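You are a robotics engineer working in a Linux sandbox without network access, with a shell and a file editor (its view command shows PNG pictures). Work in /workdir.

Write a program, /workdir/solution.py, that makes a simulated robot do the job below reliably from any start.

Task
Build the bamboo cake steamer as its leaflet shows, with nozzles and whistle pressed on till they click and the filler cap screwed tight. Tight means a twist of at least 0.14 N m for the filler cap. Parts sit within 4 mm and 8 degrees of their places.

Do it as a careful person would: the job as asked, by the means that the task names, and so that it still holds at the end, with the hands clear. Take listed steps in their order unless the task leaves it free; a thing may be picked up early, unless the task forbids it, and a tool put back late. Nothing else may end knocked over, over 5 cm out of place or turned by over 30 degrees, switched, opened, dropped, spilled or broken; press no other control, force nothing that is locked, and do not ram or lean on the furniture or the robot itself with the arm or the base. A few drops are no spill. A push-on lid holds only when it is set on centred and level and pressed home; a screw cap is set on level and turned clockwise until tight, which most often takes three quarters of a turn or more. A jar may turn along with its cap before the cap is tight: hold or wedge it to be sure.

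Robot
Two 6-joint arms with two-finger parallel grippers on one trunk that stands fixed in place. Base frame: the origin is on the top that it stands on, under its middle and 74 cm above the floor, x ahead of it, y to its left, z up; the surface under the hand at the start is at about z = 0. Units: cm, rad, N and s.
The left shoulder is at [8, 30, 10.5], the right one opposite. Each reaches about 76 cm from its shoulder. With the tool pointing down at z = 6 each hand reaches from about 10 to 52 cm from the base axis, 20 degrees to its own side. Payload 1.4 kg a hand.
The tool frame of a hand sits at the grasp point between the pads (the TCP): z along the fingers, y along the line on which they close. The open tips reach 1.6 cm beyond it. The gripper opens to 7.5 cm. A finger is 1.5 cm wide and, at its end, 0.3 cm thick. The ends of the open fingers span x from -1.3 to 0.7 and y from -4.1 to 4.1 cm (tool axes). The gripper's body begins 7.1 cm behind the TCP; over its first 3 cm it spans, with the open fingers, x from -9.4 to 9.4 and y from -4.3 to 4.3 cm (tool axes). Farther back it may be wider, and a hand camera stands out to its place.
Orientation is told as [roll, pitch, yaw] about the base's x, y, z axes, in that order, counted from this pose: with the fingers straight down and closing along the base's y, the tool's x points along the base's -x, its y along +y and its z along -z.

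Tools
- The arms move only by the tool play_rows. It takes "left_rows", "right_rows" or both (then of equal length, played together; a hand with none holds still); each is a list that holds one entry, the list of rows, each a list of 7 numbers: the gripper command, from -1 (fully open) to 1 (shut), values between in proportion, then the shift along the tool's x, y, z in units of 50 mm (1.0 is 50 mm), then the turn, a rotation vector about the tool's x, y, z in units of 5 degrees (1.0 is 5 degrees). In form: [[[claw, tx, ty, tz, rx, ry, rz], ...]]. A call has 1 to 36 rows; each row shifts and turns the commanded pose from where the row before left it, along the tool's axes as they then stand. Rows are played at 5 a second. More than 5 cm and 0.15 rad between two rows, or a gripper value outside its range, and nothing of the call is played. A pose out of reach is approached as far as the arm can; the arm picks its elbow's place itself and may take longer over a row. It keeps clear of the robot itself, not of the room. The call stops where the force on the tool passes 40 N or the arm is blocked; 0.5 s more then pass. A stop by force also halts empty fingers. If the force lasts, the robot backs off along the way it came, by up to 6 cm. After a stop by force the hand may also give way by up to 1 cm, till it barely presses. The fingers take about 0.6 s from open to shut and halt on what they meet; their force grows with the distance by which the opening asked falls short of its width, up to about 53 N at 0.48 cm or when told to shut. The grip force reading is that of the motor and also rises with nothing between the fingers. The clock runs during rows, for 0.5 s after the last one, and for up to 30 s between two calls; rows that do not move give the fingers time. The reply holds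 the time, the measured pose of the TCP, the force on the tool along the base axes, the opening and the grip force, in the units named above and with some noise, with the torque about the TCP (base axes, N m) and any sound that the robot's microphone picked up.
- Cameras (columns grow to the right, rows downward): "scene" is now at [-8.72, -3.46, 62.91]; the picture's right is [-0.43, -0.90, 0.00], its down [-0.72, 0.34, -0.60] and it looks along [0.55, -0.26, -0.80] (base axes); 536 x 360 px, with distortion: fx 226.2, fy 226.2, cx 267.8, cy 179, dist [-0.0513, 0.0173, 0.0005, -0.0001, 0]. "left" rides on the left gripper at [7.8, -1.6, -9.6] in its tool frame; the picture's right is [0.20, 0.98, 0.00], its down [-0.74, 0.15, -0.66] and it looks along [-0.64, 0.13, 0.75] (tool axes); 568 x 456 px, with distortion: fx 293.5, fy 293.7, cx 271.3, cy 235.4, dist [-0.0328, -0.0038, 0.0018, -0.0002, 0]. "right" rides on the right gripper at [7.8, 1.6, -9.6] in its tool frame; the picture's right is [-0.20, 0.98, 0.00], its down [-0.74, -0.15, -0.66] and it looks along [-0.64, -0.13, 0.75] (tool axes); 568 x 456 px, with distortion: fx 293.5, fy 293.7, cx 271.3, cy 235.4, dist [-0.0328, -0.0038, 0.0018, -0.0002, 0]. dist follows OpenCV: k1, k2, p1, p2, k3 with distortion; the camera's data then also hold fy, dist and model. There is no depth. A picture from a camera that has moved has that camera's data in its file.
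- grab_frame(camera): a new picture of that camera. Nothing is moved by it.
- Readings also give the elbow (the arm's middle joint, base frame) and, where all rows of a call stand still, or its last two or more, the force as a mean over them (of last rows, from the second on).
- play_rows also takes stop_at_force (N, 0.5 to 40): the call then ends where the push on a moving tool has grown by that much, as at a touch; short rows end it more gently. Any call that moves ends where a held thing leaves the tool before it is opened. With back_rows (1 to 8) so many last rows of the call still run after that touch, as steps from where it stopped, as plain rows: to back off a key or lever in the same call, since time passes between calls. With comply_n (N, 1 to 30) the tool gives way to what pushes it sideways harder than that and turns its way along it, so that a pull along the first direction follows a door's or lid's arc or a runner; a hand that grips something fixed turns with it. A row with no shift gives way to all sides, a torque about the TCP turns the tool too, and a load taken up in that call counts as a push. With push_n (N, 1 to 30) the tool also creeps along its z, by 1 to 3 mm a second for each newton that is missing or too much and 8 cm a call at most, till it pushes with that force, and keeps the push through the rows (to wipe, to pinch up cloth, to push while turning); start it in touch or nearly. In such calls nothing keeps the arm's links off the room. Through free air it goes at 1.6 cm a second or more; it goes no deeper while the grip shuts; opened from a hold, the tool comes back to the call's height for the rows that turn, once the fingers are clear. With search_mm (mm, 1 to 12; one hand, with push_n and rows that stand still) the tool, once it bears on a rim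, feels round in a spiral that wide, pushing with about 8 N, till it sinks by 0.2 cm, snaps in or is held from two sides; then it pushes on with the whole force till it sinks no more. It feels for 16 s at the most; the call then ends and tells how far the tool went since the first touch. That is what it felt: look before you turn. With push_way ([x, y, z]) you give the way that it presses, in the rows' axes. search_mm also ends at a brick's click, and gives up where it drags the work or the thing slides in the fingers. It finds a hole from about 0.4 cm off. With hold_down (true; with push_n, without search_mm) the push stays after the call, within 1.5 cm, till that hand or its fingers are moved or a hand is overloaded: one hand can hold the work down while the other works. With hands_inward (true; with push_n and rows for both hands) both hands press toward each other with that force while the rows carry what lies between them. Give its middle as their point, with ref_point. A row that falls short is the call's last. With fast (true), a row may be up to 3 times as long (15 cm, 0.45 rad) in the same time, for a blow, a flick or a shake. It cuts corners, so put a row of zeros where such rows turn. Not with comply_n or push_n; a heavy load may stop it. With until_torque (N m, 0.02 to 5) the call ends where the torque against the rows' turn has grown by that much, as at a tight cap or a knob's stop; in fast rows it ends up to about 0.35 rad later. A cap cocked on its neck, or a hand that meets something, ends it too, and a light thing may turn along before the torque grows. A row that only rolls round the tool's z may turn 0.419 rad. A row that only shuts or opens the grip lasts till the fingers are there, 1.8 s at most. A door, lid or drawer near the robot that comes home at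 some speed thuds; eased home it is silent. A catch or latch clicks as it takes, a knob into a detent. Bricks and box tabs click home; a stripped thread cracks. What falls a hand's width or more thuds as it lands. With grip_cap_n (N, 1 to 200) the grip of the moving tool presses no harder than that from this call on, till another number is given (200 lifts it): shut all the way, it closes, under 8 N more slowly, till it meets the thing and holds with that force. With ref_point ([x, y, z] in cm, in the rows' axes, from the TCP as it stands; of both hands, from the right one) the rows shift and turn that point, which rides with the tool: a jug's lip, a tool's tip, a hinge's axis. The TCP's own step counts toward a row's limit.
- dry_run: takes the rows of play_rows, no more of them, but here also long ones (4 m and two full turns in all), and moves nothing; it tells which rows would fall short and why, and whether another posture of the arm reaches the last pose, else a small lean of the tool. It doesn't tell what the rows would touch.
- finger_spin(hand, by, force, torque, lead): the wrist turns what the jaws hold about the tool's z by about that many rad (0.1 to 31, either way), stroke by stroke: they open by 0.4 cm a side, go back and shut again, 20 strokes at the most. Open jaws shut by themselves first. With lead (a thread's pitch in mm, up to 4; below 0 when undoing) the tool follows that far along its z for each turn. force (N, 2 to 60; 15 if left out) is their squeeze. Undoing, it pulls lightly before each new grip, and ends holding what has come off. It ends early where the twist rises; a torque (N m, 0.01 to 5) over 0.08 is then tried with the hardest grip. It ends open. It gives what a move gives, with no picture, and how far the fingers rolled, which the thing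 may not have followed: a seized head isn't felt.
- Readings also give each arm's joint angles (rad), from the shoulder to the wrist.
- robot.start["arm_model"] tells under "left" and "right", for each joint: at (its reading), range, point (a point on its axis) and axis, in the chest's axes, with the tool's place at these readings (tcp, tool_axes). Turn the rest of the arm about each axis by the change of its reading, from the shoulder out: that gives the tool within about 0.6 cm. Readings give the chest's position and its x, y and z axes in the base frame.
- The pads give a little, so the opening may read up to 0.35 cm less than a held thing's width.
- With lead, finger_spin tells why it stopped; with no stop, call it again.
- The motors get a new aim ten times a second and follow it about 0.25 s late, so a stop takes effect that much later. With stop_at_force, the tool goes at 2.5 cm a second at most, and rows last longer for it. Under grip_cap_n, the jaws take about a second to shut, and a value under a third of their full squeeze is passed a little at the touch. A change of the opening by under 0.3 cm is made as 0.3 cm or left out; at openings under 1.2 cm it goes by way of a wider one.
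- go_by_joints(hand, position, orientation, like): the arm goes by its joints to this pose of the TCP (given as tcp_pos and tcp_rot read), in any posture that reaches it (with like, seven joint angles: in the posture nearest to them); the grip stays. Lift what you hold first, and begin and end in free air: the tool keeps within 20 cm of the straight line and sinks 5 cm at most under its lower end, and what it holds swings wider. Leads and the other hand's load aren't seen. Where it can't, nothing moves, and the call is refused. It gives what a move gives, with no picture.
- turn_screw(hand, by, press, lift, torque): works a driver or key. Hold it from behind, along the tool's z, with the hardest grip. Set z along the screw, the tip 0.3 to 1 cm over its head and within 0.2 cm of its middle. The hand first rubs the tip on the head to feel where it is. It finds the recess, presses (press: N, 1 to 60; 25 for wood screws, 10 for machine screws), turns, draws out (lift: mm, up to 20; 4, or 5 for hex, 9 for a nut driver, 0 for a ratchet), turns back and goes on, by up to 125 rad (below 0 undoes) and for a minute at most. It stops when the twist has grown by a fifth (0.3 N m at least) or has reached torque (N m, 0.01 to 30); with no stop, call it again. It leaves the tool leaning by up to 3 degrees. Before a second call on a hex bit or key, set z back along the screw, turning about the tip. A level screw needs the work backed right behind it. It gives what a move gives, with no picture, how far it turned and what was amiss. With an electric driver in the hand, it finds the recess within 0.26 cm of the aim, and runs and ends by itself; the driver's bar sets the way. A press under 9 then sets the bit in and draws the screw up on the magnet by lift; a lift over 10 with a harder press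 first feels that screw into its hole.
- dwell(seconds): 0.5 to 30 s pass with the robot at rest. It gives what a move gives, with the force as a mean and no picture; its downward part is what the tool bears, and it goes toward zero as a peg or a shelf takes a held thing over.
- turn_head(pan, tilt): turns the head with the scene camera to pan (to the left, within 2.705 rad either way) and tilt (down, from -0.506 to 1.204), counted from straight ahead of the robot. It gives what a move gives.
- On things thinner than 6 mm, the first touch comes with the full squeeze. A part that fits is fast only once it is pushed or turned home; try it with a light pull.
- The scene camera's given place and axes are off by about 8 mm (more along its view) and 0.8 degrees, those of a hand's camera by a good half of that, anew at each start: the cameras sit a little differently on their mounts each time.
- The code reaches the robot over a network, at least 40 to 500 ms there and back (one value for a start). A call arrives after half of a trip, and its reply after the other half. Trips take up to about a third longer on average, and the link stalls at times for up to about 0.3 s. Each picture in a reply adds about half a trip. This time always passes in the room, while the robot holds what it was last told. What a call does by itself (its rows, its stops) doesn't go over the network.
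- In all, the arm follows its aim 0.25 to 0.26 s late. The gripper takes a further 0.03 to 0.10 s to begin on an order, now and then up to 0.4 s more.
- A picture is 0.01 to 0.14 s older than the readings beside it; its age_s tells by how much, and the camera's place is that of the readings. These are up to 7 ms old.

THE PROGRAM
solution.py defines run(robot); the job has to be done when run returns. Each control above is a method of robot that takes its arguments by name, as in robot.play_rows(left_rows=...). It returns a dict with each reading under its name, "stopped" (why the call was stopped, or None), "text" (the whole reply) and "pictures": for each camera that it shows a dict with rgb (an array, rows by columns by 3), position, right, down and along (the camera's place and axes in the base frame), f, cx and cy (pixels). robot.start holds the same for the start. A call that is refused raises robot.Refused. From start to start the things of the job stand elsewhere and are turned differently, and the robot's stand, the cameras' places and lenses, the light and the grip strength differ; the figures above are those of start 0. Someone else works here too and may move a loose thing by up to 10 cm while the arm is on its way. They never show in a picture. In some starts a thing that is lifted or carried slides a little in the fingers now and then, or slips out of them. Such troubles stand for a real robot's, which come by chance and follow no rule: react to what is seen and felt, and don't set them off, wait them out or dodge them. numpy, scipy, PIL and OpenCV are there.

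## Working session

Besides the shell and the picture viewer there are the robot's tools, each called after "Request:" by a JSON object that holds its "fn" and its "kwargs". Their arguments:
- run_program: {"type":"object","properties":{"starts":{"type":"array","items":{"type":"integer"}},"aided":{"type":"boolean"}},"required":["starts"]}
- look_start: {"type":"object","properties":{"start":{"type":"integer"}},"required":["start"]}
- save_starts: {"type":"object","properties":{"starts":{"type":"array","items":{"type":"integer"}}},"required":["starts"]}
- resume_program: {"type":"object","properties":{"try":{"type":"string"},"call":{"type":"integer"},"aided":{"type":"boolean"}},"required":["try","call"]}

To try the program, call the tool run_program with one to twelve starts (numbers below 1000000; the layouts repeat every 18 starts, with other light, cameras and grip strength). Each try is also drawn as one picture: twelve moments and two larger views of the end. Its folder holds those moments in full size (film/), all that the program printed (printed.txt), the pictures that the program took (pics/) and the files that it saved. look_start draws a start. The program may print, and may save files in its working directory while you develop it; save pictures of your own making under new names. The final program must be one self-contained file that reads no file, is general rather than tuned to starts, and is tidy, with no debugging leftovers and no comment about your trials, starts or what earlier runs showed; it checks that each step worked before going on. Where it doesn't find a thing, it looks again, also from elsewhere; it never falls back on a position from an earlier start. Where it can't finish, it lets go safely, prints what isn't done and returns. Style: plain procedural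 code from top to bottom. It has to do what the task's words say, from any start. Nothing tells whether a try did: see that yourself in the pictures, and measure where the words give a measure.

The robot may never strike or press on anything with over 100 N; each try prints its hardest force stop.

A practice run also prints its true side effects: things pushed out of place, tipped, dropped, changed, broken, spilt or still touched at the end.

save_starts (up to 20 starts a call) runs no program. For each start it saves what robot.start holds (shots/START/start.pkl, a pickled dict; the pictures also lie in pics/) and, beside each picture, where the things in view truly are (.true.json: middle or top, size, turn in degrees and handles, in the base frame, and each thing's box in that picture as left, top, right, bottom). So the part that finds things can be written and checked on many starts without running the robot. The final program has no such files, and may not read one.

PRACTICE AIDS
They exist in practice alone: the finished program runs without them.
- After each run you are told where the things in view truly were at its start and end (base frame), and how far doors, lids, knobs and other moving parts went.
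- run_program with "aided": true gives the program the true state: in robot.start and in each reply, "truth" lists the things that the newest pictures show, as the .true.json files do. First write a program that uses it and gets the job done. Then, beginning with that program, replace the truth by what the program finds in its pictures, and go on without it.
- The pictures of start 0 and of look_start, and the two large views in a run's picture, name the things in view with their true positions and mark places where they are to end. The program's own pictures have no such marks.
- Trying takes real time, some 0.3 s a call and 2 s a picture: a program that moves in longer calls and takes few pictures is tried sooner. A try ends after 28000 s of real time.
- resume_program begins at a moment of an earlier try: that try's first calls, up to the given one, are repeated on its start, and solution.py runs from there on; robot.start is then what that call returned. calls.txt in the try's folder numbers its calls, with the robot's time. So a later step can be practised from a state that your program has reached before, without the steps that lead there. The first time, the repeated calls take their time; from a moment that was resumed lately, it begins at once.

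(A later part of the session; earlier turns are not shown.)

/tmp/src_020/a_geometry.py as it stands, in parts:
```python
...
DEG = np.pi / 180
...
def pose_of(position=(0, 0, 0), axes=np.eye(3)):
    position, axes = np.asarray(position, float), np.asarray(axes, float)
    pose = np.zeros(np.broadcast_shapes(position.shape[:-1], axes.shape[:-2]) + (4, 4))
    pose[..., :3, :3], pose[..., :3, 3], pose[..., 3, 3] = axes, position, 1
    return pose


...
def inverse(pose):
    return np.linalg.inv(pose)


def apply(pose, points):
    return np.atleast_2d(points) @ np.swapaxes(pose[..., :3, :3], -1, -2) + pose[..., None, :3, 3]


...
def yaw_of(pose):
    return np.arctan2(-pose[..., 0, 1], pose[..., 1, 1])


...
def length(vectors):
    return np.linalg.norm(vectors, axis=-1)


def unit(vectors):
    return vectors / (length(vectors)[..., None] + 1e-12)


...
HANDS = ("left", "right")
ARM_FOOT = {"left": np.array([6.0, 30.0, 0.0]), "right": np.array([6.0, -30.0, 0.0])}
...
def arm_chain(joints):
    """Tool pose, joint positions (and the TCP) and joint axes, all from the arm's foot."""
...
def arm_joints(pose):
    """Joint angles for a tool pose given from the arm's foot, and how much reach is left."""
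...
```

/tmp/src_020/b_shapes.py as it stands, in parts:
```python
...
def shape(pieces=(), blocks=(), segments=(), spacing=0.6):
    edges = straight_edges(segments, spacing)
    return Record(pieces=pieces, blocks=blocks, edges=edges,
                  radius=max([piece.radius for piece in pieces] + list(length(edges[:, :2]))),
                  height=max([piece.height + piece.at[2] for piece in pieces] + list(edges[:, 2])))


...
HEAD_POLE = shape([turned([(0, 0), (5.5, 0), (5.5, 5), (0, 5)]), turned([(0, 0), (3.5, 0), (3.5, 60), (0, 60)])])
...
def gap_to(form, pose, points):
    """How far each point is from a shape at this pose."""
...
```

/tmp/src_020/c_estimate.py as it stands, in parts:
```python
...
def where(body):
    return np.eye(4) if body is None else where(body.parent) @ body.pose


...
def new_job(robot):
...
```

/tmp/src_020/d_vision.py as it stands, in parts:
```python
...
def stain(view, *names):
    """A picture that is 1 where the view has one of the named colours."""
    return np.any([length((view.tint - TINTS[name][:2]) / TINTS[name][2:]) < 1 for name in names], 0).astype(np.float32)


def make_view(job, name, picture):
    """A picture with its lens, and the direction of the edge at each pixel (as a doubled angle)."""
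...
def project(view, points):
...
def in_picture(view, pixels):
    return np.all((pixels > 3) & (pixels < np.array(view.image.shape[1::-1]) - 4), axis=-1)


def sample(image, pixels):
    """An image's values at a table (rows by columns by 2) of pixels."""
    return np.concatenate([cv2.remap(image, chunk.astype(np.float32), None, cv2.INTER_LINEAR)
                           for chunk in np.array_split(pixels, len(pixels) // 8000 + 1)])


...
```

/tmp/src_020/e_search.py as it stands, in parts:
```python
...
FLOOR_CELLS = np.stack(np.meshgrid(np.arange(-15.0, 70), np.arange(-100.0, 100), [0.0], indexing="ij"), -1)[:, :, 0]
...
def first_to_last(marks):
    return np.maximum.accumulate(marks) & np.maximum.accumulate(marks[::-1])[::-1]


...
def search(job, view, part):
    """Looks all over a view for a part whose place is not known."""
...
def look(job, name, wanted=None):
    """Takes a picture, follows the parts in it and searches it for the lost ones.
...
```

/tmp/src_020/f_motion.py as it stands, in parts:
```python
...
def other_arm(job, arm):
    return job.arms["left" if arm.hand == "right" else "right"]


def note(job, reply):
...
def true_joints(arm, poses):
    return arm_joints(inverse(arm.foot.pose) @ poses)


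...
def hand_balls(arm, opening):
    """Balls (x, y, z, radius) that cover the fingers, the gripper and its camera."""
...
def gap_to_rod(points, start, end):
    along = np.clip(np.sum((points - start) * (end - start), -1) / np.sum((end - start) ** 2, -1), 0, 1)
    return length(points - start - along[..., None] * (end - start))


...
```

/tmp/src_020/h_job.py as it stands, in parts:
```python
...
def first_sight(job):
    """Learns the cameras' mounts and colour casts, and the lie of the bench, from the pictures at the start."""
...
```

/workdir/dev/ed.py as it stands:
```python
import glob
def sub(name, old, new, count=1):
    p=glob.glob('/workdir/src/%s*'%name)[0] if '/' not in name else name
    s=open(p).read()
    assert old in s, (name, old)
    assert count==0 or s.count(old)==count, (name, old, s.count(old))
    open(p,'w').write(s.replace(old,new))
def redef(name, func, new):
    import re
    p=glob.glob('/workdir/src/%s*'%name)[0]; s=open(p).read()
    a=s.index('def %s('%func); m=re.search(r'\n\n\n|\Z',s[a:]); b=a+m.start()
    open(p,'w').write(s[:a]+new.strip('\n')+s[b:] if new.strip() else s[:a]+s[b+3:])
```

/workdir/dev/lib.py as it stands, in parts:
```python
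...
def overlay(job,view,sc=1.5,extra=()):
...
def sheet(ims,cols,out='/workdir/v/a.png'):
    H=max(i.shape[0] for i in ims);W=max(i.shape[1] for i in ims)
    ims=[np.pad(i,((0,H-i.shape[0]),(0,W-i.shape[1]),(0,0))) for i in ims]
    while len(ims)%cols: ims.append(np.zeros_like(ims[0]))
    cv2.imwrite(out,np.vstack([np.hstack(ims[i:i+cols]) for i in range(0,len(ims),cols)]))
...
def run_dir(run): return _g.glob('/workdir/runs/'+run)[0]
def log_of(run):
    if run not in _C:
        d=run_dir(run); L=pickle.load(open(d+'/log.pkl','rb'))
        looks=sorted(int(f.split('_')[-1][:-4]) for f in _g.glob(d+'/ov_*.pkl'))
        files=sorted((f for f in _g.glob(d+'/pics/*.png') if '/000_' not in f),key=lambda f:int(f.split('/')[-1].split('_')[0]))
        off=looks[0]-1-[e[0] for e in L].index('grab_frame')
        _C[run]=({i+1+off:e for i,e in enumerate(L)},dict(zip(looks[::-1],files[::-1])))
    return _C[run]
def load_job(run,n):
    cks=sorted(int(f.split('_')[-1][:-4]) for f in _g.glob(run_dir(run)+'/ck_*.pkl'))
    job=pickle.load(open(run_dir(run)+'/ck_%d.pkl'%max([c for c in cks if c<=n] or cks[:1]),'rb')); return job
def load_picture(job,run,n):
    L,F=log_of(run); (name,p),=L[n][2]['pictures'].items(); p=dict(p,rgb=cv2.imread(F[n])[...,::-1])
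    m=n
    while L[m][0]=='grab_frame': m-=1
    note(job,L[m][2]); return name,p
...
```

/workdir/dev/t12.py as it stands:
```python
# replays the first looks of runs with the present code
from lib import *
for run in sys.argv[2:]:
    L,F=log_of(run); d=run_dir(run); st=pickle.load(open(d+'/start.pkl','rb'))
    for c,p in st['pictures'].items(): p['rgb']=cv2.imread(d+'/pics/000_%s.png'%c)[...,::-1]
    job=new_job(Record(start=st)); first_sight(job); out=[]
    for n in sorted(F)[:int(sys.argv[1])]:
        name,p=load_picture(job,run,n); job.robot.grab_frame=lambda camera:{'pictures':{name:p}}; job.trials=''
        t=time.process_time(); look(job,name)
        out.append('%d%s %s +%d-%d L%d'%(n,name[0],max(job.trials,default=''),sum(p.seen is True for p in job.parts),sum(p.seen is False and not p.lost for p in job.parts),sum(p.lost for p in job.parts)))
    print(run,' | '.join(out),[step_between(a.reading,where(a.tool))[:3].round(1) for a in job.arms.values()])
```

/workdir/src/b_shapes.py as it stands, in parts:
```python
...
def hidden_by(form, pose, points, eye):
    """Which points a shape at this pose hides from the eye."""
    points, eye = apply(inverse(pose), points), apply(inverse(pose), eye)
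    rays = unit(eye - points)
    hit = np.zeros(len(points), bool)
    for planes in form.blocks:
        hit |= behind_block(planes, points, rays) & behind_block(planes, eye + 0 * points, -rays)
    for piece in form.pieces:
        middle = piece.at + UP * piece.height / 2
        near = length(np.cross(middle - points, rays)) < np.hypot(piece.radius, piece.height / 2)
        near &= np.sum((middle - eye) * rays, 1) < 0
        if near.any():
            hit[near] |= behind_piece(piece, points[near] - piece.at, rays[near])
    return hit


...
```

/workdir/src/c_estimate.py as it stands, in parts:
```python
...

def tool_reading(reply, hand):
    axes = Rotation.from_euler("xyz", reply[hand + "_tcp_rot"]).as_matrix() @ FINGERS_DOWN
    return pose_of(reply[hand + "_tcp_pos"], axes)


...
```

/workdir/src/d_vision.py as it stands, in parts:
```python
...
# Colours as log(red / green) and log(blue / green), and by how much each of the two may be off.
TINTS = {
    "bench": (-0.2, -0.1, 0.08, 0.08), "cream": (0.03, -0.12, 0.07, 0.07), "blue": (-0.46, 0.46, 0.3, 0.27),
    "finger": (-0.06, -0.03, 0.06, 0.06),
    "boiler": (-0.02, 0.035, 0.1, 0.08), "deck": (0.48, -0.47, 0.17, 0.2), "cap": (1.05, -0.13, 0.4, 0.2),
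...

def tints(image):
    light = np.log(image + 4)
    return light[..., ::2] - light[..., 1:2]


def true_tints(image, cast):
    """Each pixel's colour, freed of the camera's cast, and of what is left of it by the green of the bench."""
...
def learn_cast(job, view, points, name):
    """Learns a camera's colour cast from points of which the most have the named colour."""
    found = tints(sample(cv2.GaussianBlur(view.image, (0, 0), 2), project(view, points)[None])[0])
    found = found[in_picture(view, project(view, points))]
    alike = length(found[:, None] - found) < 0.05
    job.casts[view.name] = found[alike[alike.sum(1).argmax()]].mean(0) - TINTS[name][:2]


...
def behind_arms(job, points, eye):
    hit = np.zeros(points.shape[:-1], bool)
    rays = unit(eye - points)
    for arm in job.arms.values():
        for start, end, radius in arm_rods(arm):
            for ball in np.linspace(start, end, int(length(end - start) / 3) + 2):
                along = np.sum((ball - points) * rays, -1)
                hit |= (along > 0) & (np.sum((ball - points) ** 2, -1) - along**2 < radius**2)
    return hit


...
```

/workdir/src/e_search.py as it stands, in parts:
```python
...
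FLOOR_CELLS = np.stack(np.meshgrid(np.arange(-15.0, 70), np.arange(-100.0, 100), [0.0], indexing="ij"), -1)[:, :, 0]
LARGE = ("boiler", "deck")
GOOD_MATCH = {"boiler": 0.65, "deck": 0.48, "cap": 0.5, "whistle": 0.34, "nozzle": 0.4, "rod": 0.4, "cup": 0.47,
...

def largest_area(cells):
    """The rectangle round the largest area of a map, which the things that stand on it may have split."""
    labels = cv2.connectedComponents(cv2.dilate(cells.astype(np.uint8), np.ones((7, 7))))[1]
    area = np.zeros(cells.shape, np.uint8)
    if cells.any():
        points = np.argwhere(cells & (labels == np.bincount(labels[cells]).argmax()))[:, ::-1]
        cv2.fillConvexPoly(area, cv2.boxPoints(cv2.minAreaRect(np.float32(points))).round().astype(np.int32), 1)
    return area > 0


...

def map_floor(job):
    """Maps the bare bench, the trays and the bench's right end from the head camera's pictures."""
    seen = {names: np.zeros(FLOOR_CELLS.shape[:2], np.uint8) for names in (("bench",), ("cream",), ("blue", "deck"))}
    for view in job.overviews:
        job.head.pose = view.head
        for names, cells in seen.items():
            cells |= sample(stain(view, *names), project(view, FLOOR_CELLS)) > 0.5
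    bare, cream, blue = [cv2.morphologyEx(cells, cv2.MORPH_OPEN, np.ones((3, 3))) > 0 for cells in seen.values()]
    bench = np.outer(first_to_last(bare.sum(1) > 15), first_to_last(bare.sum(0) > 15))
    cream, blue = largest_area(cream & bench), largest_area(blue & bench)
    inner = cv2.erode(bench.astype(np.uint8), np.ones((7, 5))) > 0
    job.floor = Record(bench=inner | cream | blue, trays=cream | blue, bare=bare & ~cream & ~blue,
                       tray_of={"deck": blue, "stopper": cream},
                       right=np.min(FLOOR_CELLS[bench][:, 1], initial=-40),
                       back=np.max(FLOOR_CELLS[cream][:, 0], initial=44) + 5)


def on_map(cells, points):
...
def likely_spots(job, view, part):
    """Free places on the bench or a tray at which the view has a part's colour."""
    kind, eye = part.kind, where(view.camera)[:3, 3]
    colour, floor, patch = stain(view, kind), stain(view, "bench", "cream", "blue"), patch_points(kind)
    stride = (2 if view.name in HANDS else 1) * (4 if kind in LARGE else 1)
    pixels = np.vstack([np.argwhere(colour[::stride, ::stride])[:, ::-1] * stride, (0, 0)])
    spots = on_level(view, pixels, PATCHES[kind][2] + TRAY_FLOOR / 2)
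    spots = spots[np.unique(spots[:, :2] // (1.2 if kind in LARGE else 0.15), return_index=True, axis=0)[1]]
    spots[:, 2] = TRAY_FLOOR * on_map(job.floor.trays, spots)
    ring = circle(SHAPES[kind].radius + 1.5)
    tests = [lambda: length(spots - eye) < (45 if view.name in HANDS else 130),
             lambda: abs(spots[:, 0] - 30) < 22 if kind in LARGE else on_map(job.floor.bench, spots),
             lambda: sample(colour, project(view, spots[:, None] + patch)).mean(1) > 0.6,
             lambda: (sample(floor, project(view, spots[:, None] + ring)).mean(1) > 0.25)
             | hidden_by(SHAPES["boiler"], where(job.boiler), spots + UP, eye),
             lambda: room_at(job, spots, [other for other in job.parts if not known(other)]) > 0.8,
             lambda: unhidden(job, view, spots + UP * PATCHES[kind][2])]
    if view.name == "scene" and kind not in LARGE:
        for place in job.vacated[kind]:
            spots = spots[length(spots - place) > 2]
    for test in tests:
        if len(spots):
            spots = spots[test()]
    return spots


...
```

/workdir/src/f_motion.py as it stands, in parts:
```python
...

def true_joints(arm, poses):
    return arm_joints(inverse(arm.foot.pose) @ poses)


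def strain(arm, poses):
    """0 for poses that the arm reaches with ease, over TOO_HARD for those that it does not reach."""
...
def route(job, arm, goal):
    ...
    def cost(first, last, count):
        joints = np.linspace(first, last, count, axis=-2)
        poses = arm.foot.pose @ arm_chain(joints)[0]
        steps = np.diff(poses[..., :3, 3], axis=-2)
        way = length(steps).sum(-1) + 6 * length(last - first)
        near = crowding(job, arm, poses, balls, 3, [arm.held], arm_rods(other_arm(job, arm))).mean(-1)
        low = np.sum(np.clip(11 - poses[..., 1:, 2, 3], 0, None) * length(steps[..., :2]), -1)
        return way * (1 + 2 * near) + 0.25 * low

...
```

View /workdir/start0/pics/000_scene.png

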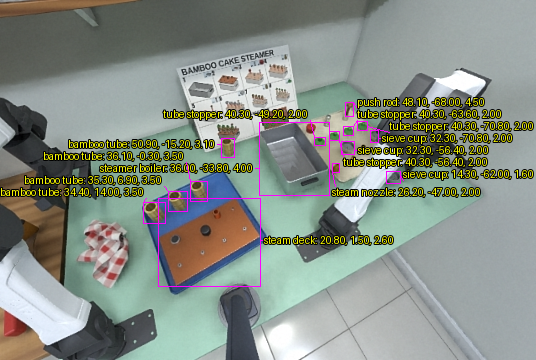

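```bash
cd /workdir/dev && cat > t13.py <<'EOF'
# floor map + cast on all saved starts
from lib import *
import os
starts=[int(a) for a in sys.argv[1:]] or sorted(int(d) for d in os.listdir('../shots'))
ims=[]
for i in starts:
    st=pickle.load(open(f'../shots/{i}/start.pkl','rb')); job=new_job(Record(start=st))
    T=json.load(open(f'../shots/{i}/pics/000_scene.true.json'))['things']
    rod=[t for t in T if t['name']=='push rod'][0]['centre']
    job.arms_,job.arms=job.arms,job.arms
    measure_fingers=lambda *a:None
    first_sight(job); v=job.overviews[0]
    clip=(st['pictures']['scene']['rgb'].max(2)>=250).mean()
    cream=job.floor.tray_of['stopper']; c=FLOOR_CELLS[cream].mean(0) if cream.any() else np.zeros(3)
    dr,db=job.floor.right-rod[1],job.floor.back-rod[0]; dc=c[:2]-rod[:2]-(-11.3,8)
    bad=not(-23<dr<-17 and 8<db<13.5 and length(dc)<3.5)
    if bad or sys.argv[1:]: print(i,'clip %.2f'%clip,job.casts['scene'],'right %.0f back %.0f'%(dr,db),dc,cream.sum(),job.floor.tray_of['deck'].sum(), 'BAD'*bad)
    e=lambda m:project(v,FLOOR_CELLS[m&~(cv2.erode(m.astype(np.uint8),np.ones((3,3)))>0)])
    if bad or sys.argv[1:]: ims.append(overlay(job,v,1.0,[(e(job.floor.bench),(0,0,255)),(e(job.floor.trays),(255,0,255))]))
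if ims: sheet(ims[:9],3)
EOF
python3 t13.py
```

```text
5 clip 0.02 [-0. -0.] right -17 back 10 [0.2 1. ] 957 242 BAD
8 clip 0.00 [-0.    0.03] right -22 back 14 [11.63 -1.73] 536 924 BAD
9 clip 0.01 [0.08 0.01] right -20 back 8 [-1.8 -1. ] 1023 725 BAD
15 clip 0.02 [0.01 0.01] right -16 back 7 [-2.3  1.5] 960 448 BAD
36 clip 0.28 [0.1  0.09] right -32 back 1 [-36.8  60. ] 0 522 BAD
40 clip 0.03 [-0.04  0.02] right -19 back 8 [-1.8 -0.5] 990 338 BAD
43 clip 0.01 [0. 0.] right -19 back 14 [3.78 0.76] 1042 816 BAD
49 clip 0.00 [ 0.04 -0.03] right -17 back 11 [0.7 1.5] 1020 527 BAD
50 clip 0.00 [ 0.01 -0.02] right -17 back 11 [0.7 1.5] 1020 394 BAD
54 clip 0.00 [ 0.02 -0.03] right -20 back 14 [ 1.78 -1.26] 1068 976 BAD
1000 clip 0.00 [-0.12  0.05] right -17 back 9 [-0.8  1.5] 990 459 BAD
1002 clip 0.01 [ 0.06 -0.07] right -17 back 10 [-0.3  1.5] 1020 400 BAD
1003 clip 0.00 [ 0.02 -0.03] right -20 back 14 [3.2 0. ] 1085 590 BAD
1008 clip 0.01 [ 0.03 -0.02] right -23 back 20 [ 3.2 -1.5] 1124 977 BAD
1013 clip 0.00 [0.   0.04] right -17 back 10 [0.2 1.5] 990 267 BAD
1014 clip 0.00 [-0.02 -0.01] right -17 back 9 [-0.8  1. ] 957 288 BAD
1015 clip 0.00 [0.02 0.02] right -17 back 11 [1.2 0.5] 990 823 BAD
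2011 clip 0.00 [-0.02  0.01] right -22 back 14 [ 2.7 -1.5] 1152 576 BAD
2013 clip 0.00 [0. 0.] right -21 back 15 [ 4.2 -1.5] 1120 560 BAD
2018 clip 0.01 [0.01 0.01] right -17 back 12 [1.7 1. ] 1054 420 BAD
2023 clip 0.00 [ 0.   -0.02] right -15 back 9 [-0.8  3. ] 957 872 BAD
2026 clip 0.00 [ 0.01 -0.02] right -19 back 14 [3.2 0. ] 1085 400 BAD
2027 clip 0.00 [ 0.02 -0.02] right -17 back 10 [-0.3  1. ] 1054 360 BAD
2032 clip 0.00 [-0. -0.] right -17 back 8 [-1.8  1.5] 990 528 BAD
2033 clip 0.01 [-0.05  0.  ] right -17 back 10 [0.2 1.5] 990 476 BAD
2037 clip 0.02 [ 0.07 -0.02] right -17 back 9 [-0.8  1. ] 957 416 BAD
2039 clip 0.00 [ 0.04 -0.04] right -18 back 14 [3.2 0.5] 1050 287 BAD
```

```bash
cd /workdir/dev && python3 - <<'EOF'
import pickle,os,numpy as np
r=[]
for d in os.listdir('../shots'):
    st=pickle.load(open(f'../shots/{d}/start.pkl','rb'))
    r.append([int(d)]+[f(st['pictures'][c]['rgb']) for c in('scene','left','right') for f in(lambda a:(a.max(2)>=250).mean(),lambda a:a.mean())])
r=np.array(r); np.set_printoptions(precision=2,suppress=True,linewidth=200)
for k in (1,3,5): print(r[np.argsort(-r[:,k])[:5]][:,[0,k,k+1]].round(2).tolist())
for k in (2,4,6): print(r[np.argsort(r[:,k])[:5]][:,[0,k]].round().tolist(), np.median(r[:,k]))
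EOF
python3 t13.py 36 8 1008 2023 43 2013
```

```text
[[36.0, 0.28, 199.9], [27.0, 0.04, 144.48], [12.0, 0.04, 142.03], [2010.0, 0.04, 158.82], [2035.0, 0.03, 152.72]]
[[16.0, 0.05, 124.61], [2039.0, 0.05, 105.92], [5.0, 0.05, 110.08], [2014.0, 0.04, 107.76], [1009.0, 0.04, 117.88]]
[[2004.0, 0.21, 155.31], [1002.0, 0.01, 131.56], [2005.0, 0.01, 124.44], [2001.0, 0.01, 124.99], [1018.0, 0.0, 116.37]]
[[2027.0, 101.0], [2003.0, 105.0], [1000.0, 105.0], [2020.0, 106.0], [1016.0, 106.0]] 123.97170570757325
[[2020.0, 65.0], [2016.0, 68.0], [2033.0, 71.0], [1000.0, 71.0], [2027.0, 73.0]] 92.3751389918458
[[2020.0, 72.0], [1000.0, 73.0], [2031.0, 78.0], [2024.0, 80.0], [2015.0, 82.0]] 101.17940179453916
36 clip 0.28 [0.1  0.09] right -32 back 1 [-36.8  60. ] 0 522 BAD
8 clip 0.00 [-0.    0.03] right -22 back 14 [11.63 -1.73] 536 924 BAD
1008 clip 0.01 [ 0.03 -0.02] right -23 back 20 [ 3.2 -1.5] 1124 977 BAD
2023 clip 0.00 [ 0.   -0.02] right -15 back 9 [-0.8  3. ] 957 872 BAD
43 clip 0.01 [0. 0.] right -19 back 14 [3.78 0.76] 1042 816 BAD
2013 clip 0.00 [0. 0.] right -21 back 15 [ 4.2 -1.5] 1120 560 BAD
```

View /workdir/v/a.png

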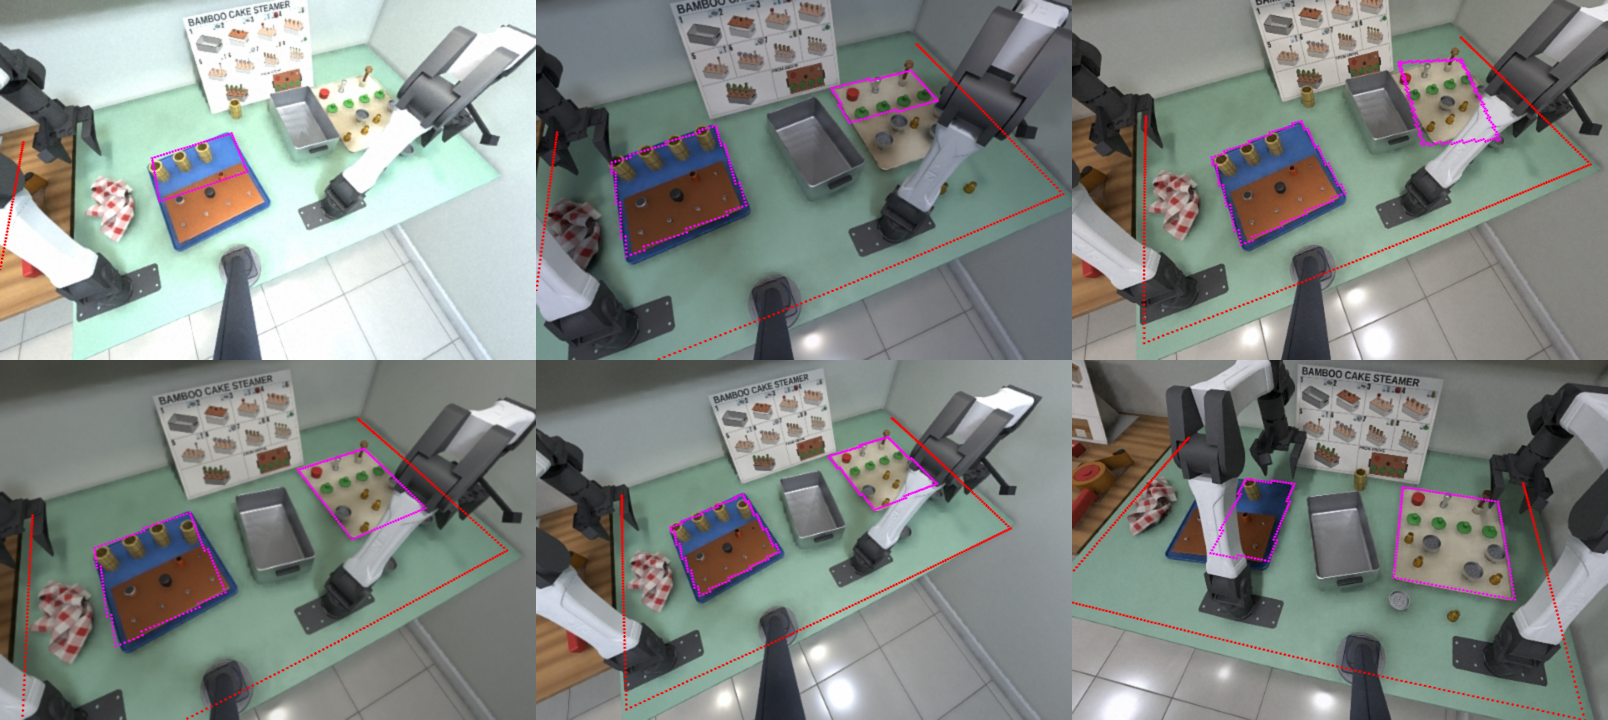

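```bash
cd /workdir/dev && python3 - <<'EOF'
from lib import *
for r in sorted(_g.glob('/workdir/runs/020*')) if 0 else ['020_start37','020_start38','020_start47','020_start48','020_start49','020_start52','020_start53','020_start45','020_start40','020_start41','020_start50','014_start18','014_start25']:
    job=load_job(r,60)
    out=[]
    for k in('deck','stopper'):
        p=FLOOR_CELLS[job.floor.tray_of[k]][:,:2]; c,s,a=cv2.minAreaRect(np.float32(p)); out.append((np.round(c,1),np.ptp(p,axis=0),round(a)))
    print(r,out, where(job.deck)[:3,3])
EOF
```

```text
020_start37 [(array([32.5, 50.5]), array([31., 29.]), 90), (array([ 37.5, -15. ]), array([33., 30.]), 90)] [35.08 19.02  7.2 ]
020_start38 [(array([34.2, 46.8]), array([35., 33.]), 7), (array([ 37.5, -20. ]), array([33., 30.]), 90)] [31.48 12.75  7.2 ]
020_start47 [(array([34.5, 47.5]), array([31., 29.]), 90), (array([ 37.5, -21. ]), array([33., 30.]), 90)] [36.17 12.44  7.2 ]
020_start48 [(array([34.5, 46.5]), array([31., 29.]), 90), (array([ 36.5, -20.5]), array([33., 29.]), 90)] [27.41 11.58  7.2 ]
020_start49 [(array([33.5, 44.5]), array([31., 29.]), 90), (array([ 38.5, -19.5]), array([33., 29.]), 90)] [28.97 13.02  7.2 ]
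020_start52 [(array([23., 53.]), array([30., 30.]), 90), (array([ 32.5, -15.5]), array([33., 29.]), 90)] [30.05 17.05  7.2 ]
020_start53 [(array([34.5, 45.5]), array([31., 29.]), 90), (array([ 37.5, -20.5]), array([33., 29.]), 90)] [37.02 17.86  7.2 ]
020_start45 [(array([31. , 35.5]), array([28., 29.]), 90), (array([ 37. , -30.5]), array([44., 31.]), 90)] [24.13 35.83  0.41]
020_start40 [(array([27. , 42.5]), array([30., 29.]), 90), (array([ 33.5, -26. ]), array([37., 30.]), 90)] [31.38  5.75  7.2 ]
020_start41 [(array([32.7, 50.4]), array([36., 34.]), 9), (array([ 38., -15.]), array([34., 30.]), 90)] [33.75 16.27  7.2 ]
020_start50 [(array([30.1, 53. ]), array([31., 32.]), 6), (array([ 33., -15.]), array([32., 30.]), 90)] [22.53 51.87  0.4 ]Traceback (most recent call last):
  File "<stdin>", line 6, in <module>
AttributeError: 'types.SimpleNamespace' object has no attribute 'tray_of'
```

```bash
cd /workdir/dev && python3 - <<'EOF'
exec(open('ed.py').read())
redef('d_','tints','''
def tints(image):
    """Each pixel's colour; none where the light is too strong for the camera."""
    light = np.log(image + 4)
    return np.where(image.max(-1, keepdims=True) > 250, np.float32(GLARE), light[..., ::2] - light[..., 1:2])
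''')
sub('d_','''    "finger": (-0.06, -0.03, 0.06, 0.06),''','''    "finger": (-0.06, -0.03, 0.06, 0.06), "glare": (GLARE, GLARE, 1, 1),''')
sub('d_','''TINTS = {''','''GLARE = 9
TINTS = {''')
sub('d_','''    found = found[in_picture(view, project(view, points))]
    alike = length(found[:, None] - found) < 0.05
    job.casts[view.name] = found[alike[alike.sum(1).argmax()]].mean(0) - TINTS[name][:2]
''','''    found = found[in_picture(view, project(view, points))] - TINTS[name][:2]
    found = np.vstack([found[length(found) < 0.25], (0, 0)])
    alike = length(found[:, None] - found) < 0.05
    job.casts[view.name] = found[alike[alike.sum(1).argmax()]].mean(0)
''')
redef('e_','largest_area','''
def tray_area(merit):
    """The cells of a tray, laid where it gathers the most merit on a map."""
    sums = cv2.GaussianBlur(cv2.filter2D(merit, -1, TRAY_CELLS, borderType=cv2.BORDER_CONSTANT), (0, 0), 1)
    return cv2.dilate((sums == sums.max()).astype(np.uint8), TRAY_CELLS) > 0
''')
sub('e_','''LARGE = (''','''TRAY_CELLS = np.ones((33, 31))
LARGE = (''')
redef('e_','map_floor','''
def map_floor(job):
    """Maps the bare bench, the trays and the bench's right end from the head camera's pictures."""
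    seen = {names: np.zeros(FLOOR_CELLS.shape[:2], np.uint8) for names in ("bench", "cream", "glare", "blue deck")}
    for view in job.overviews:
        job.head.pose = view.head
        for names, cells in seen.items():
            cells |= sample(stain(view, *names.split()), project(view, FLOOR_CELLS)) > 0.5
    bare, cream, glare, blue = [cv2.morphologyEx(cells, cv2.MORPH_OPEN, np.ones((3, 3))) > 0 for cells in seen.values()]
    bench = np.outer(first_to_last(bare.sum(1) > 15), first_to_last(bare.sum(0) > 15))
    cream, blue = tray_area(bench * (cream + 0.3 * glare) - bare), tray_area(1.0 * bench * blue - bare)
    inner = cv2.erode(bench.astype(np.uint8), np.ones((7, 5))) > 0
    job.floor = Record(bench=inner | cream | blue, trays=cream | blue, bare=bare & ~cream & ~blue,
                       tray_of={"deck": blue, "stopper": cream},
                       right=np.min(FLOOR_CELLS[bench][:, 1], initial=-40),
                       back=np.max(FLOOR_CELLS[cream][:, 0], initial=44) + 5)
''')
EOF
sed -i 's/bad=not(-23<dr<-17 and 8<db<13.5/bad=not(-23<dr<-15.5 and 7.5<db<13.5/' t13.py; python3 t13.py; python3 t13.py 36 8 1008 2023 43 2013
```

```text
8 clip 0.00 [-0.    0.03] right -22 back 13 [ 3.2 -2. ] 1023 1023 BAD
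27 clip 0.04 [ 0.15 -0.18] right -37 back 7 [ -2.8 103. ] 1023 1023 BAD
36 clip 0.28 [-0.   -0.01] right -18 back 7 [-2.8  0. ] 1023 1023 BAD
1008 clip 0.01 [ 0.03 -0.02] right -23 back 14 [ 4.2 -2. ] 1023 1023 BAD
2005 clip 0.00 [-0.03  0.01] right -18 back 13 [3.2 2. ] 1023 1023 BAD
2013 clip 0.00 [0. 0.] right -21 back 14 [ 4.2 -1. ] 1023 1023 BAD
2023 clip 0.00 [ 0.   -0.02] right -15 back 9 [-0.8  2. ] 1023 1023 BAD
36 clip 0.28 [-0.   -0.01] right -18 back 7 [-2.8  0. ] 1023 1023 BAD
8 clip 0.00 [-0.    0.03] right -22 back 13 [ 3.2 -2. ] 1023 1023 BAD
1008 clip 0.01 [ 0.03 -0.02] right -23 back 14 [ 4.2 -2. ] 1023 1023 BAD
2023 clip 0.00 [ 0.   -0.02] right -15 back 9 [-0.8  2. ] 1023 1023 BAD
43 clip 0.01 [0. 0.] right -19 back 13 [3.2 1. ] 1023 1023 
2013 clip 0.00 [0. 0.] right -21 back 14 [ 4.2 -1. ] 1023 1023 BAD
```

View /workdir/v/a.png

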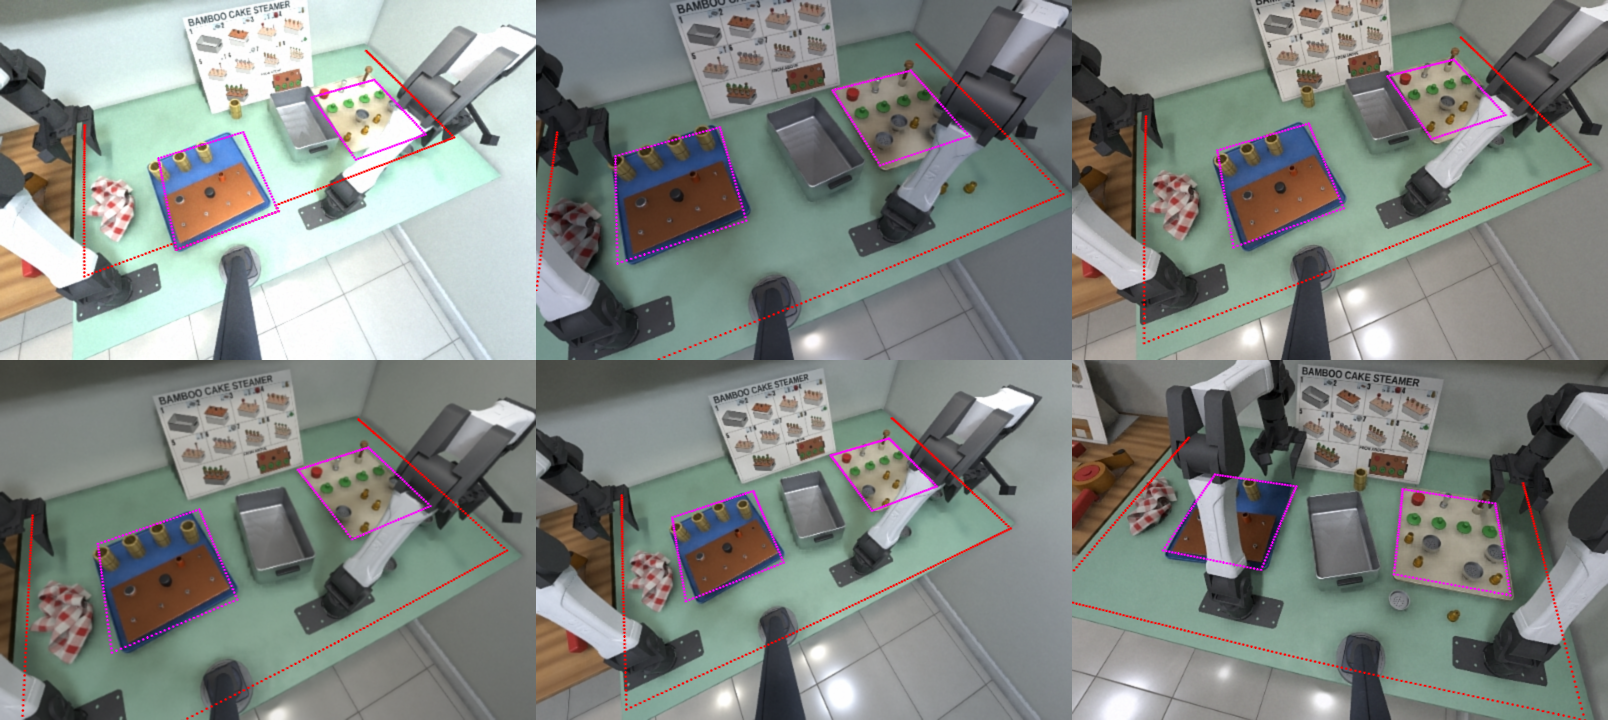

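```bash
cd /workdir/dev && python3 - <<'EOF'
exec(open('ed.py').read())
sub('d_','image.max(-1, keepdims=True) > 250','image.max(-1, keepdims=True) > 253')
sub('d_','found[length(found) < 0.25]','found[length(found) < 1]')
sub('e_','''    bench = np.outer(first_to_last(bare.sum(1) > 15), first_to_last(bare.sum(0) > 15))
''','''    bench = np.outer(first_to_last((bare.sum(1) > 15) | (FLOOR_CELLS[:, 0, 0] == 0)), first_to_last(bare.sum(0) > 15))
''')
EOF
python3 t13.py; python3 t13.py 36 27;  python3 t12.py 6 020_start36; python3 - <<'EOF'
from lib import *
import os
r=[]
for i in sorted(int(d) for d in os.listdir('../shots')):
    st=pickle.load(open(f'../shots/{i}/start.pkl','rb')); job=new_job(Record(start=st)); first_sight(job)
    for h in HANDS:
        v=make_view(job,h,st['pictures'][h]); res=np.median((tints(v.image)-v.tint).reshape(-1,2),0)-job.casts[h]
        if length(res)>0.05 or i==2004: print(i,h,job.casts[h],res)
EOF
```

```text
8 clip 0.00 [-0.    0.03] right -22 back 13 [ 3.2 -2. ] 1023 1023 BAD
36 clip 0.28 [-0. -0.] right -18 back 7 [-2.8  0. ] 1023 1023 BAD
1008 clip 0.01 [ 0.03 -0.02] right -23 back 14 [ 4.2 -2. ] 1023 1023 BAD
2005 clip 0.00 [-0.03  0.01] right -18 back 13 [3.2 2. ] 1023 1023 BAD
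2013 clip 0.00 [0. 0.] right -21 back 14 [ 4.2 -1. ] 1023 1023 BAD
2023 clip 0.00 [ 0.   -0.02] right -15 back 9 [-0.8  2. ] 1023 1023 BAD
36 clip 0.28 [-0. -0.] right -18 back 7 [-2.8  0. ] 1023 1023 BAD
27 clip 0.04 [ 0.03 -0.27] right -20 back 11 [ 1.2 -1. ] 1023 1023 
020_start36 5s  +7-0 L14 | 7s  +8-0 L13 | 10l 2.9 +3-0 L13 | 12l 4.0 +4-0 L13 | 14l 3.0 +3-0 L13 | 17r 0 +8-0 L5 [array([ 0.8,  0.6, -0.1]), array([-0.2,  0.4, -0.4])]
1 left [0.05 0.02] [-0.05 -0.06]
7 right [-0.01 -0.03] [-0.04  0.03]
8 left [-0.04 -0.01] [ 0.05 -0.03]
37 left [0.01 0.05] [-0.05 -0.04]
44 left [-0.07 -0.03] [ 0.06 -0.02]
44 right [ 0.03 -0.06] [-0.04  0.03]
45 left [-0.05  0.05] [ 0.04 -0.04]
50 left [-0.02  0.01] [-0.03 -0.05]
1016 left [-0.05 -0.  ] [ 0.05 -0.04]
2004 left [0.01 0.  ] [ 0.02 -0.01]
2004 right [-0.01  0.03] [-0.01 -0.01]
2005 right [ 0.07 -0.09] [-0.05  0.04]
2006 right [ 0.07 -0.09] [-0.04  0.04]
2012 left [0.07 0.02] [-0.04 -0.04]
2016 right [ 0.07 -0.13] [-0.05  0.06]
2017 left [0.   0.06] [-0.03 -0.05]
2023 right [ 0.05 -0.08] [-0.05  0.03]
2024 left [-0.02  0.03] [ 0.05 -0.02]
2024 right [ 0.07 -0.02] [-0.05  0.02]
2025 left [-0.05  0.04] [ 0.02 -0.05]
2026 right [ 0.01 -0.  ] [-0.04 -0.03]
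2030 left [ 0.04 -0.03] [-0.04 -0.03]
```

```bash
cd /workdir/dev && cat > t14.py <<'EOF'
# replay first head looks of a run, show scores
from lib import *
run=sys.argv[1]
L,F=log_of(run); d=run_dir(run); st=pickle.load(open(d+'/start.pkl','rb'))
for c,p in st['pictures'].items(): p['rgb']=cv2.imread(d+'/pics/000_%s.png'%c)[...,::-1]
job=new_job(Record(start=st)); first_sight(job); ims=[]
for n in sorted(F)[:2]:
    name,p=load_picture(job,run,n); job.robot.grab_frame=lambda camera:{'pictures':{name:p}}
    v=look(job,name); print([(q.kind[:3],int(100*q.score),'' if q.lost else 'ok') for q in job.parts if hasattr(q,'score')])
    im=overlay(job,v,1.5); ims.append(im)
    m=cv2.resize(stain(v,'boiler'),None,fx=1.5,fy=1.5); ims.append((im*m[...,None]).astype(np.uint8))
sheet(ims,2)
EOF
python3 t14.py 020_start36
```

```text
[('boi', 81, 'ok'), ('dec', 68, 'ok'), ('cap', 0, ''), ('rod', 26, ''), ('whi', 18, ''), ('tub', 86, 'ok'), ('sto', 0, ''), ('noz', 0, ''), ('cup', 65, 'ok'), ('tub', 85, 'ok'), ('cup', 23, ''), ('tub', 85, 'ok'), ('tub', 70, 'ok')]
[('boi', 81, 'ok'), ('dec', 68, 'ok'), ('cap', 0, ''), ('rod', 25, ''), ('whi', 42, 'ok'), ('tub', 86, 'ok'), ('sto', 0, ''), ('noz', 0, ''), ('cup', 65, 'ok'), ('tub', 85, 'ok'), ('cup', 41, ''), ('tub', 85, 'ok'), ('tub', 70, 'ok')]
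```

View /workdir/v/a.png

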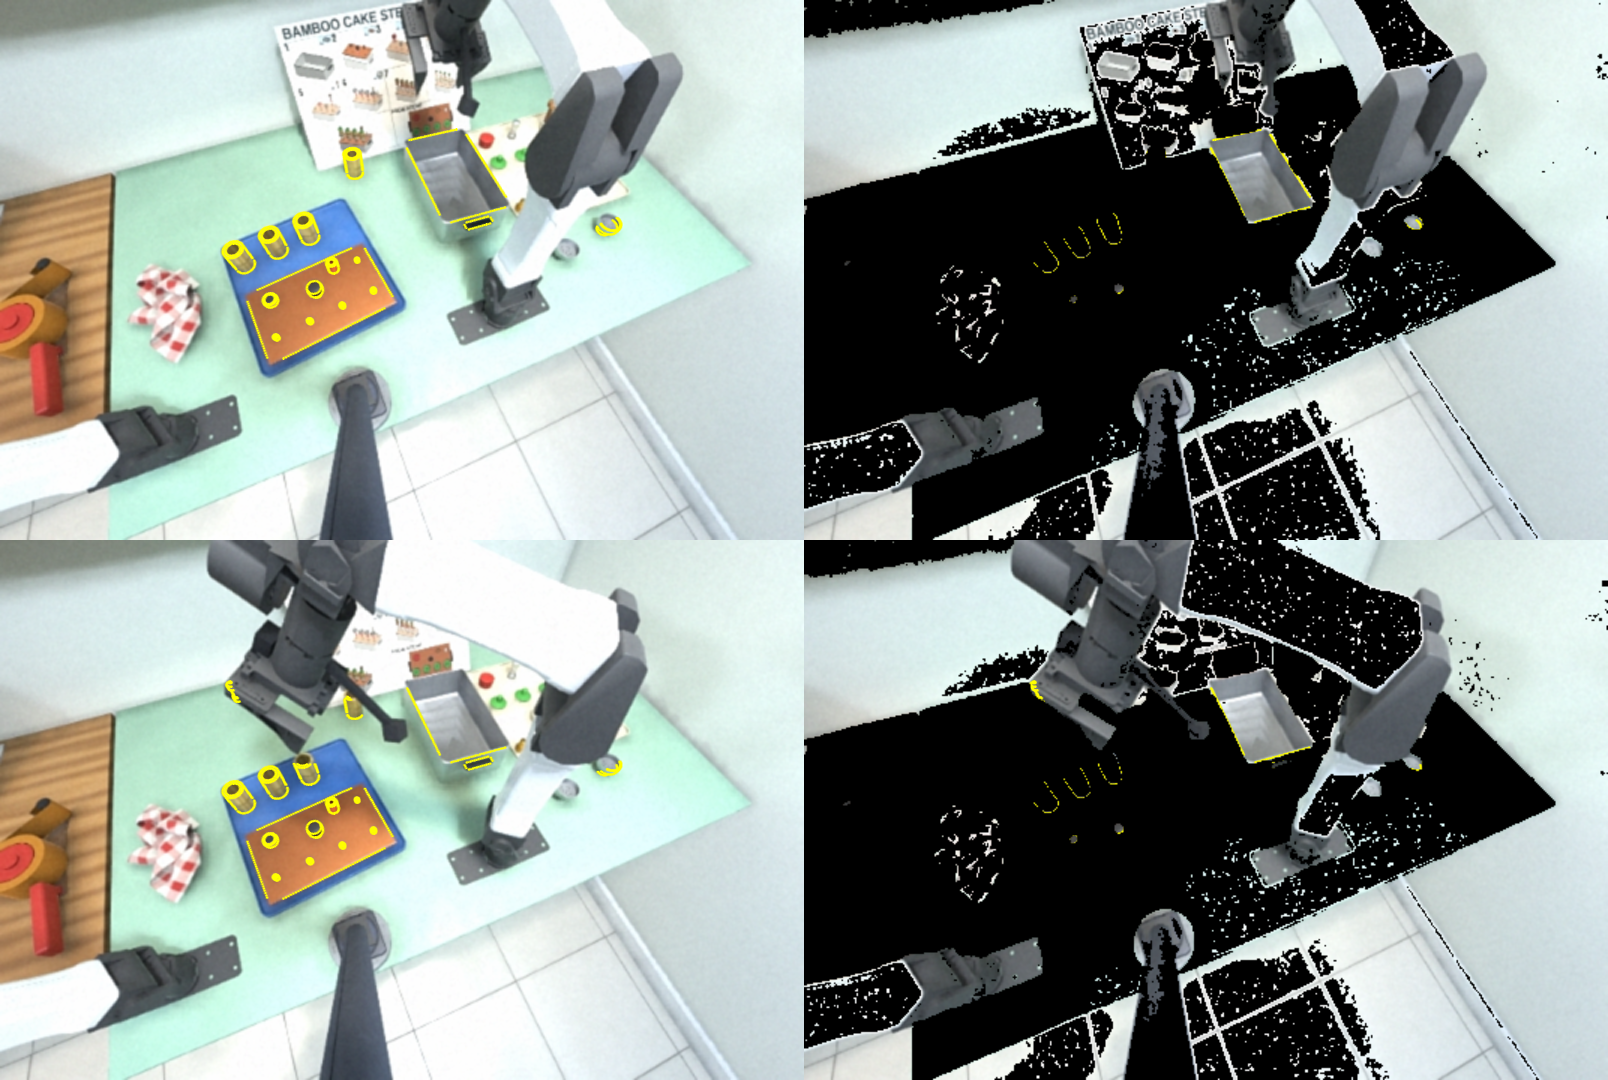

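```bash
cd /workdir/dev && python3 - <<'EOF'
exec(open('ed.py').read())
sub('e_','''stain(view, "bench", "cream", "blue")''','''stain(view, "bench", "cream", "blue", "glare")''')
sub('d_','''along**2 < radius**2)''','''along**2 < (radius + slack) ** 2)''')
sub('d_','''    rays = unit(eye - points)
    for arm in job.arms.values():
        for start, end, radius in arm_rods(arm):''','''    rays, slack = unit(eye - points), 0 if job.oriented else 1
    for arm in job.arms.values():
        for start, end, radius in arm_rods(arm, where(arm.tool)):''')
redef('d_','arm_rods','''
def arm_rods(arm, pose):
    """Rough rods round an arm whose tool is at this pose, as (start, end, radius)."""
    points = apply(arm.foot.pose, arm_chain(true_joints(arm, pose)[0])[1])
    hand = apply(pose, np.array([[-4.4, 0, -7], [0, 0, 0], [8, 0, -10]]))
    return [(points[0], points[1], 5.5), (points[1], points[2], 5), (points[2], points[3], 6.5),
            (points[3], hand[0], 6.5), (hand[0], hand[1], 2 + arm.opening / 2), (points[4], hand[2], 2.5)]
''')
sub('f_','''def true_joints(arm, poses):
    return arm_joints(inverse(arm.foot.pose) @ poses)


''','')
sub('c_','''def tool_reading(''','''def true_joints(arm, poses):
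    return arm_joints(inverse(arm.foot.pose) @ poses)


def tool_reading(''')
EOF
python3 - <<'EOF'
from lib import *
import re
for d in sorted(_g.glob('/workdir/runs/0[12][0-9]_*/log.pkl')):
    run=d.split('/')[-2]
    if not run.startswith(('014','020','013')): continue
    L,F=log_of(run); last=None
    for n,(name,k,r) in L.items():
        if name=='play_rows' and isinstance(r,dict) and 'out of reach' in r['text']:
            job=load_job(run,n); note(job,r); h='left' if 'left_rows' in k else 'right'; arm=job.arms[h]; o=other_arm(job,arm)
            why=re.search(r'out of reach[^\n]*',r['text']).group(0)
            if 'meet' not in why: continue
            T=arm.reading; balls=hand_balls(arm,arm.opening); P=apply(T,balls[:,:3])
            o.foot.pose=pose_of(ARM_FOOT[o.hand])
            g=[(gap_to_rod(P,s,e)-rr-balls[:,3]) for s,e,rr in arm_rods(o,o.reading)]
            gp=gap_to(HEAD_POLE,np.eye(4),P)-balls[:,3]
            key=(T[:3,3].round(0).tolist())
            if key!=last: print(run,n,h,T[:3,3],'yaw %.0f'%(yaw_of(T)/DEG),'rods',np.min(g,1),'ball',np.argmin(np.min(g,0)),'pole %.1f'%gp.min(),gp.argmin(),P[gp.argmin()],why[-110:])
            last=key
EOF
```

```text
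Traceback (most recent call last):
  File "<stdin>", line 3, in <module>
NameError: name '_g' is not defined
```

```bash
cd /workdir/dev && echo "import glob" >> lib.py && cat > t15.py <<'EOF'
from lib import *
import re
for d in sorted(glob.glob('/workdir/runs/%s/log.pkl'%sys.argv[1])):
    run=d.split('/')[-2]
    L,F=log_of(run); last=None
    for n,(name,k,r) in L.items():
        if name=='play_rows' and isinstance(r,dict) and 'out of reach' in r['text']:
            job=load_job(run,n); note(job,r); h='left' if 'left_rows' in k else 'right'; arm=job.arms[h]; o=other_arm(job,arm)
            why=re.search(r'out of reach[^\n]*',r['text']).group(0)
            if 'meet' not in why: continue
            T=arm.reading; balls=hand_balls(arm,arm.opening); P=apply(T,balls[:,:3])
            o.foot.pose=pose_of(ARM_FOOT[o.hand])
            g=[(gap_to_rod(P,s,e)-rr-balls[:,3]) for s,e,rr in arm_rods(o,o.reading)]
            gp=gap_to(HEAD_POLE,np.eye(4),P)-balls[:,3]
            key=(T[:3,3].round(0).tolist())
            if key!=last: print(run,n,h,T[:3,3],'yaw %.0f'%(yaw_of(T)/DEG),'rods',np.min(g,1),'ball',np.argmin(np.min(g,0)),'pole %.1f'%gp.min(),gp.argmin(),P[gp.argmin()],why[-110:])
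            last=key
EOF
python3 t15.py '014*'; python3 t15.py '020*'
```

```text
020_start40 272 left [ 13.24 -21.8    6.66] yaw -110 rods [ 1.96  0.99  9.82 19.91 19.04 13.79] ball 22 pole 10.8 28 [16.06 -9.08 10.25] roached as far as the arm can: row 3 (row 3: the arm would meet the robot's body; short by 0.7 cm and 0.0 rad)
020_start40 282 left [ 12.75 -21.31   7.25] yaw -90 rods [ 1.96  1.09 10.54 21.98 19.41 14.67] ball 22 pole 6.1 28 [11.07 -8.16  9.89] roached as far as the arm can: row 3 (row 3: the arm would meet the robot's body; short by 1.3 cm and 0.0 rad)
020_start40 292 left [ 13.38 -22.57   6.3 ] yaw -140 rods [ 1.27  0.05  9.61 17.64 16.31 11.33] ball 24 pole 14.8 26 [ 17.01 -17.99  22.45] approached as far as the arm can: row 4 (row 4: the arm would meet the other arm; short by 1.2 cm and 0.0 rad)
020_start41 282 left [  1.05 -12.76  14.09] yaw -92 rods [10.34  5.85  8.97 28.2  32.94 25.  ] ball 24 pole -3.6 28 [-0.9  -1.9  21.83] ached as far as the arm can: row 9 (row 9: the arm would meet the robot's body; short by 0.4 cm and 0.105 rad)
020_start45 291 left [ 12.79 -18.06   7.05] yaw -159 rods [ 1.86  1.29  8.29 20.1  20.08 13.83] ball 24 pole 10.1 7 [  7.81 -14.87  13.7 ] approached as far as the arm can: row 2 (row 2: the arm would meet the other arm; short by 0.7 cm and 0.0 rad)
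020_start45 311 left [ 10.87 -16.83   7.08] yaw -79 rods [ 3.16  1.34  8.66 22.02 21.14 15.98] ball 22 pole 3.8 28 [ 7.34 -5.97 14.2 ] roached as far as the arm can: row 2 (row 2: the arm would meet the robot's body; short by 0.7 cm and 0.0 rad)
020_start45 321 left [  9.65 -17.82   7.48] yaw -19 rods [ 1.86  1.98  7.55 22.25 21.65 16.17] ball 6 pole 8.4 28 [ -0.8  -15.24  15.55] roached as far as the arm can: row 2 (row 2: the arm would meet the robot's body; short by 0.9 cm and 0.0 rad)
020_start45 331 left [  9.65 -17.37   7.46] yaw -30 rods [ 2.48  2.06  8.31 23.83 22.56 17.45] ball 7 pole 7.0 28 [ -0.95 -12.71  14.32] roached as far as the arm can: row 2 (row 2: the arm would meet the robot's body; short by 1.1 cm and 0.0 rad)
020_start52 168 left [  4.78 -12.77  11.13] yaw -67 rods [ 8.95  5.54  9.61 26.9  28.12 21.59] ball 22 pole -2.5 28 [-1.09 -2.99 18.34] ached as far as the arm can: row 14 (row 14: the arm would meet the robot's body; short by 0.9 cm and 0.0 rad)
```

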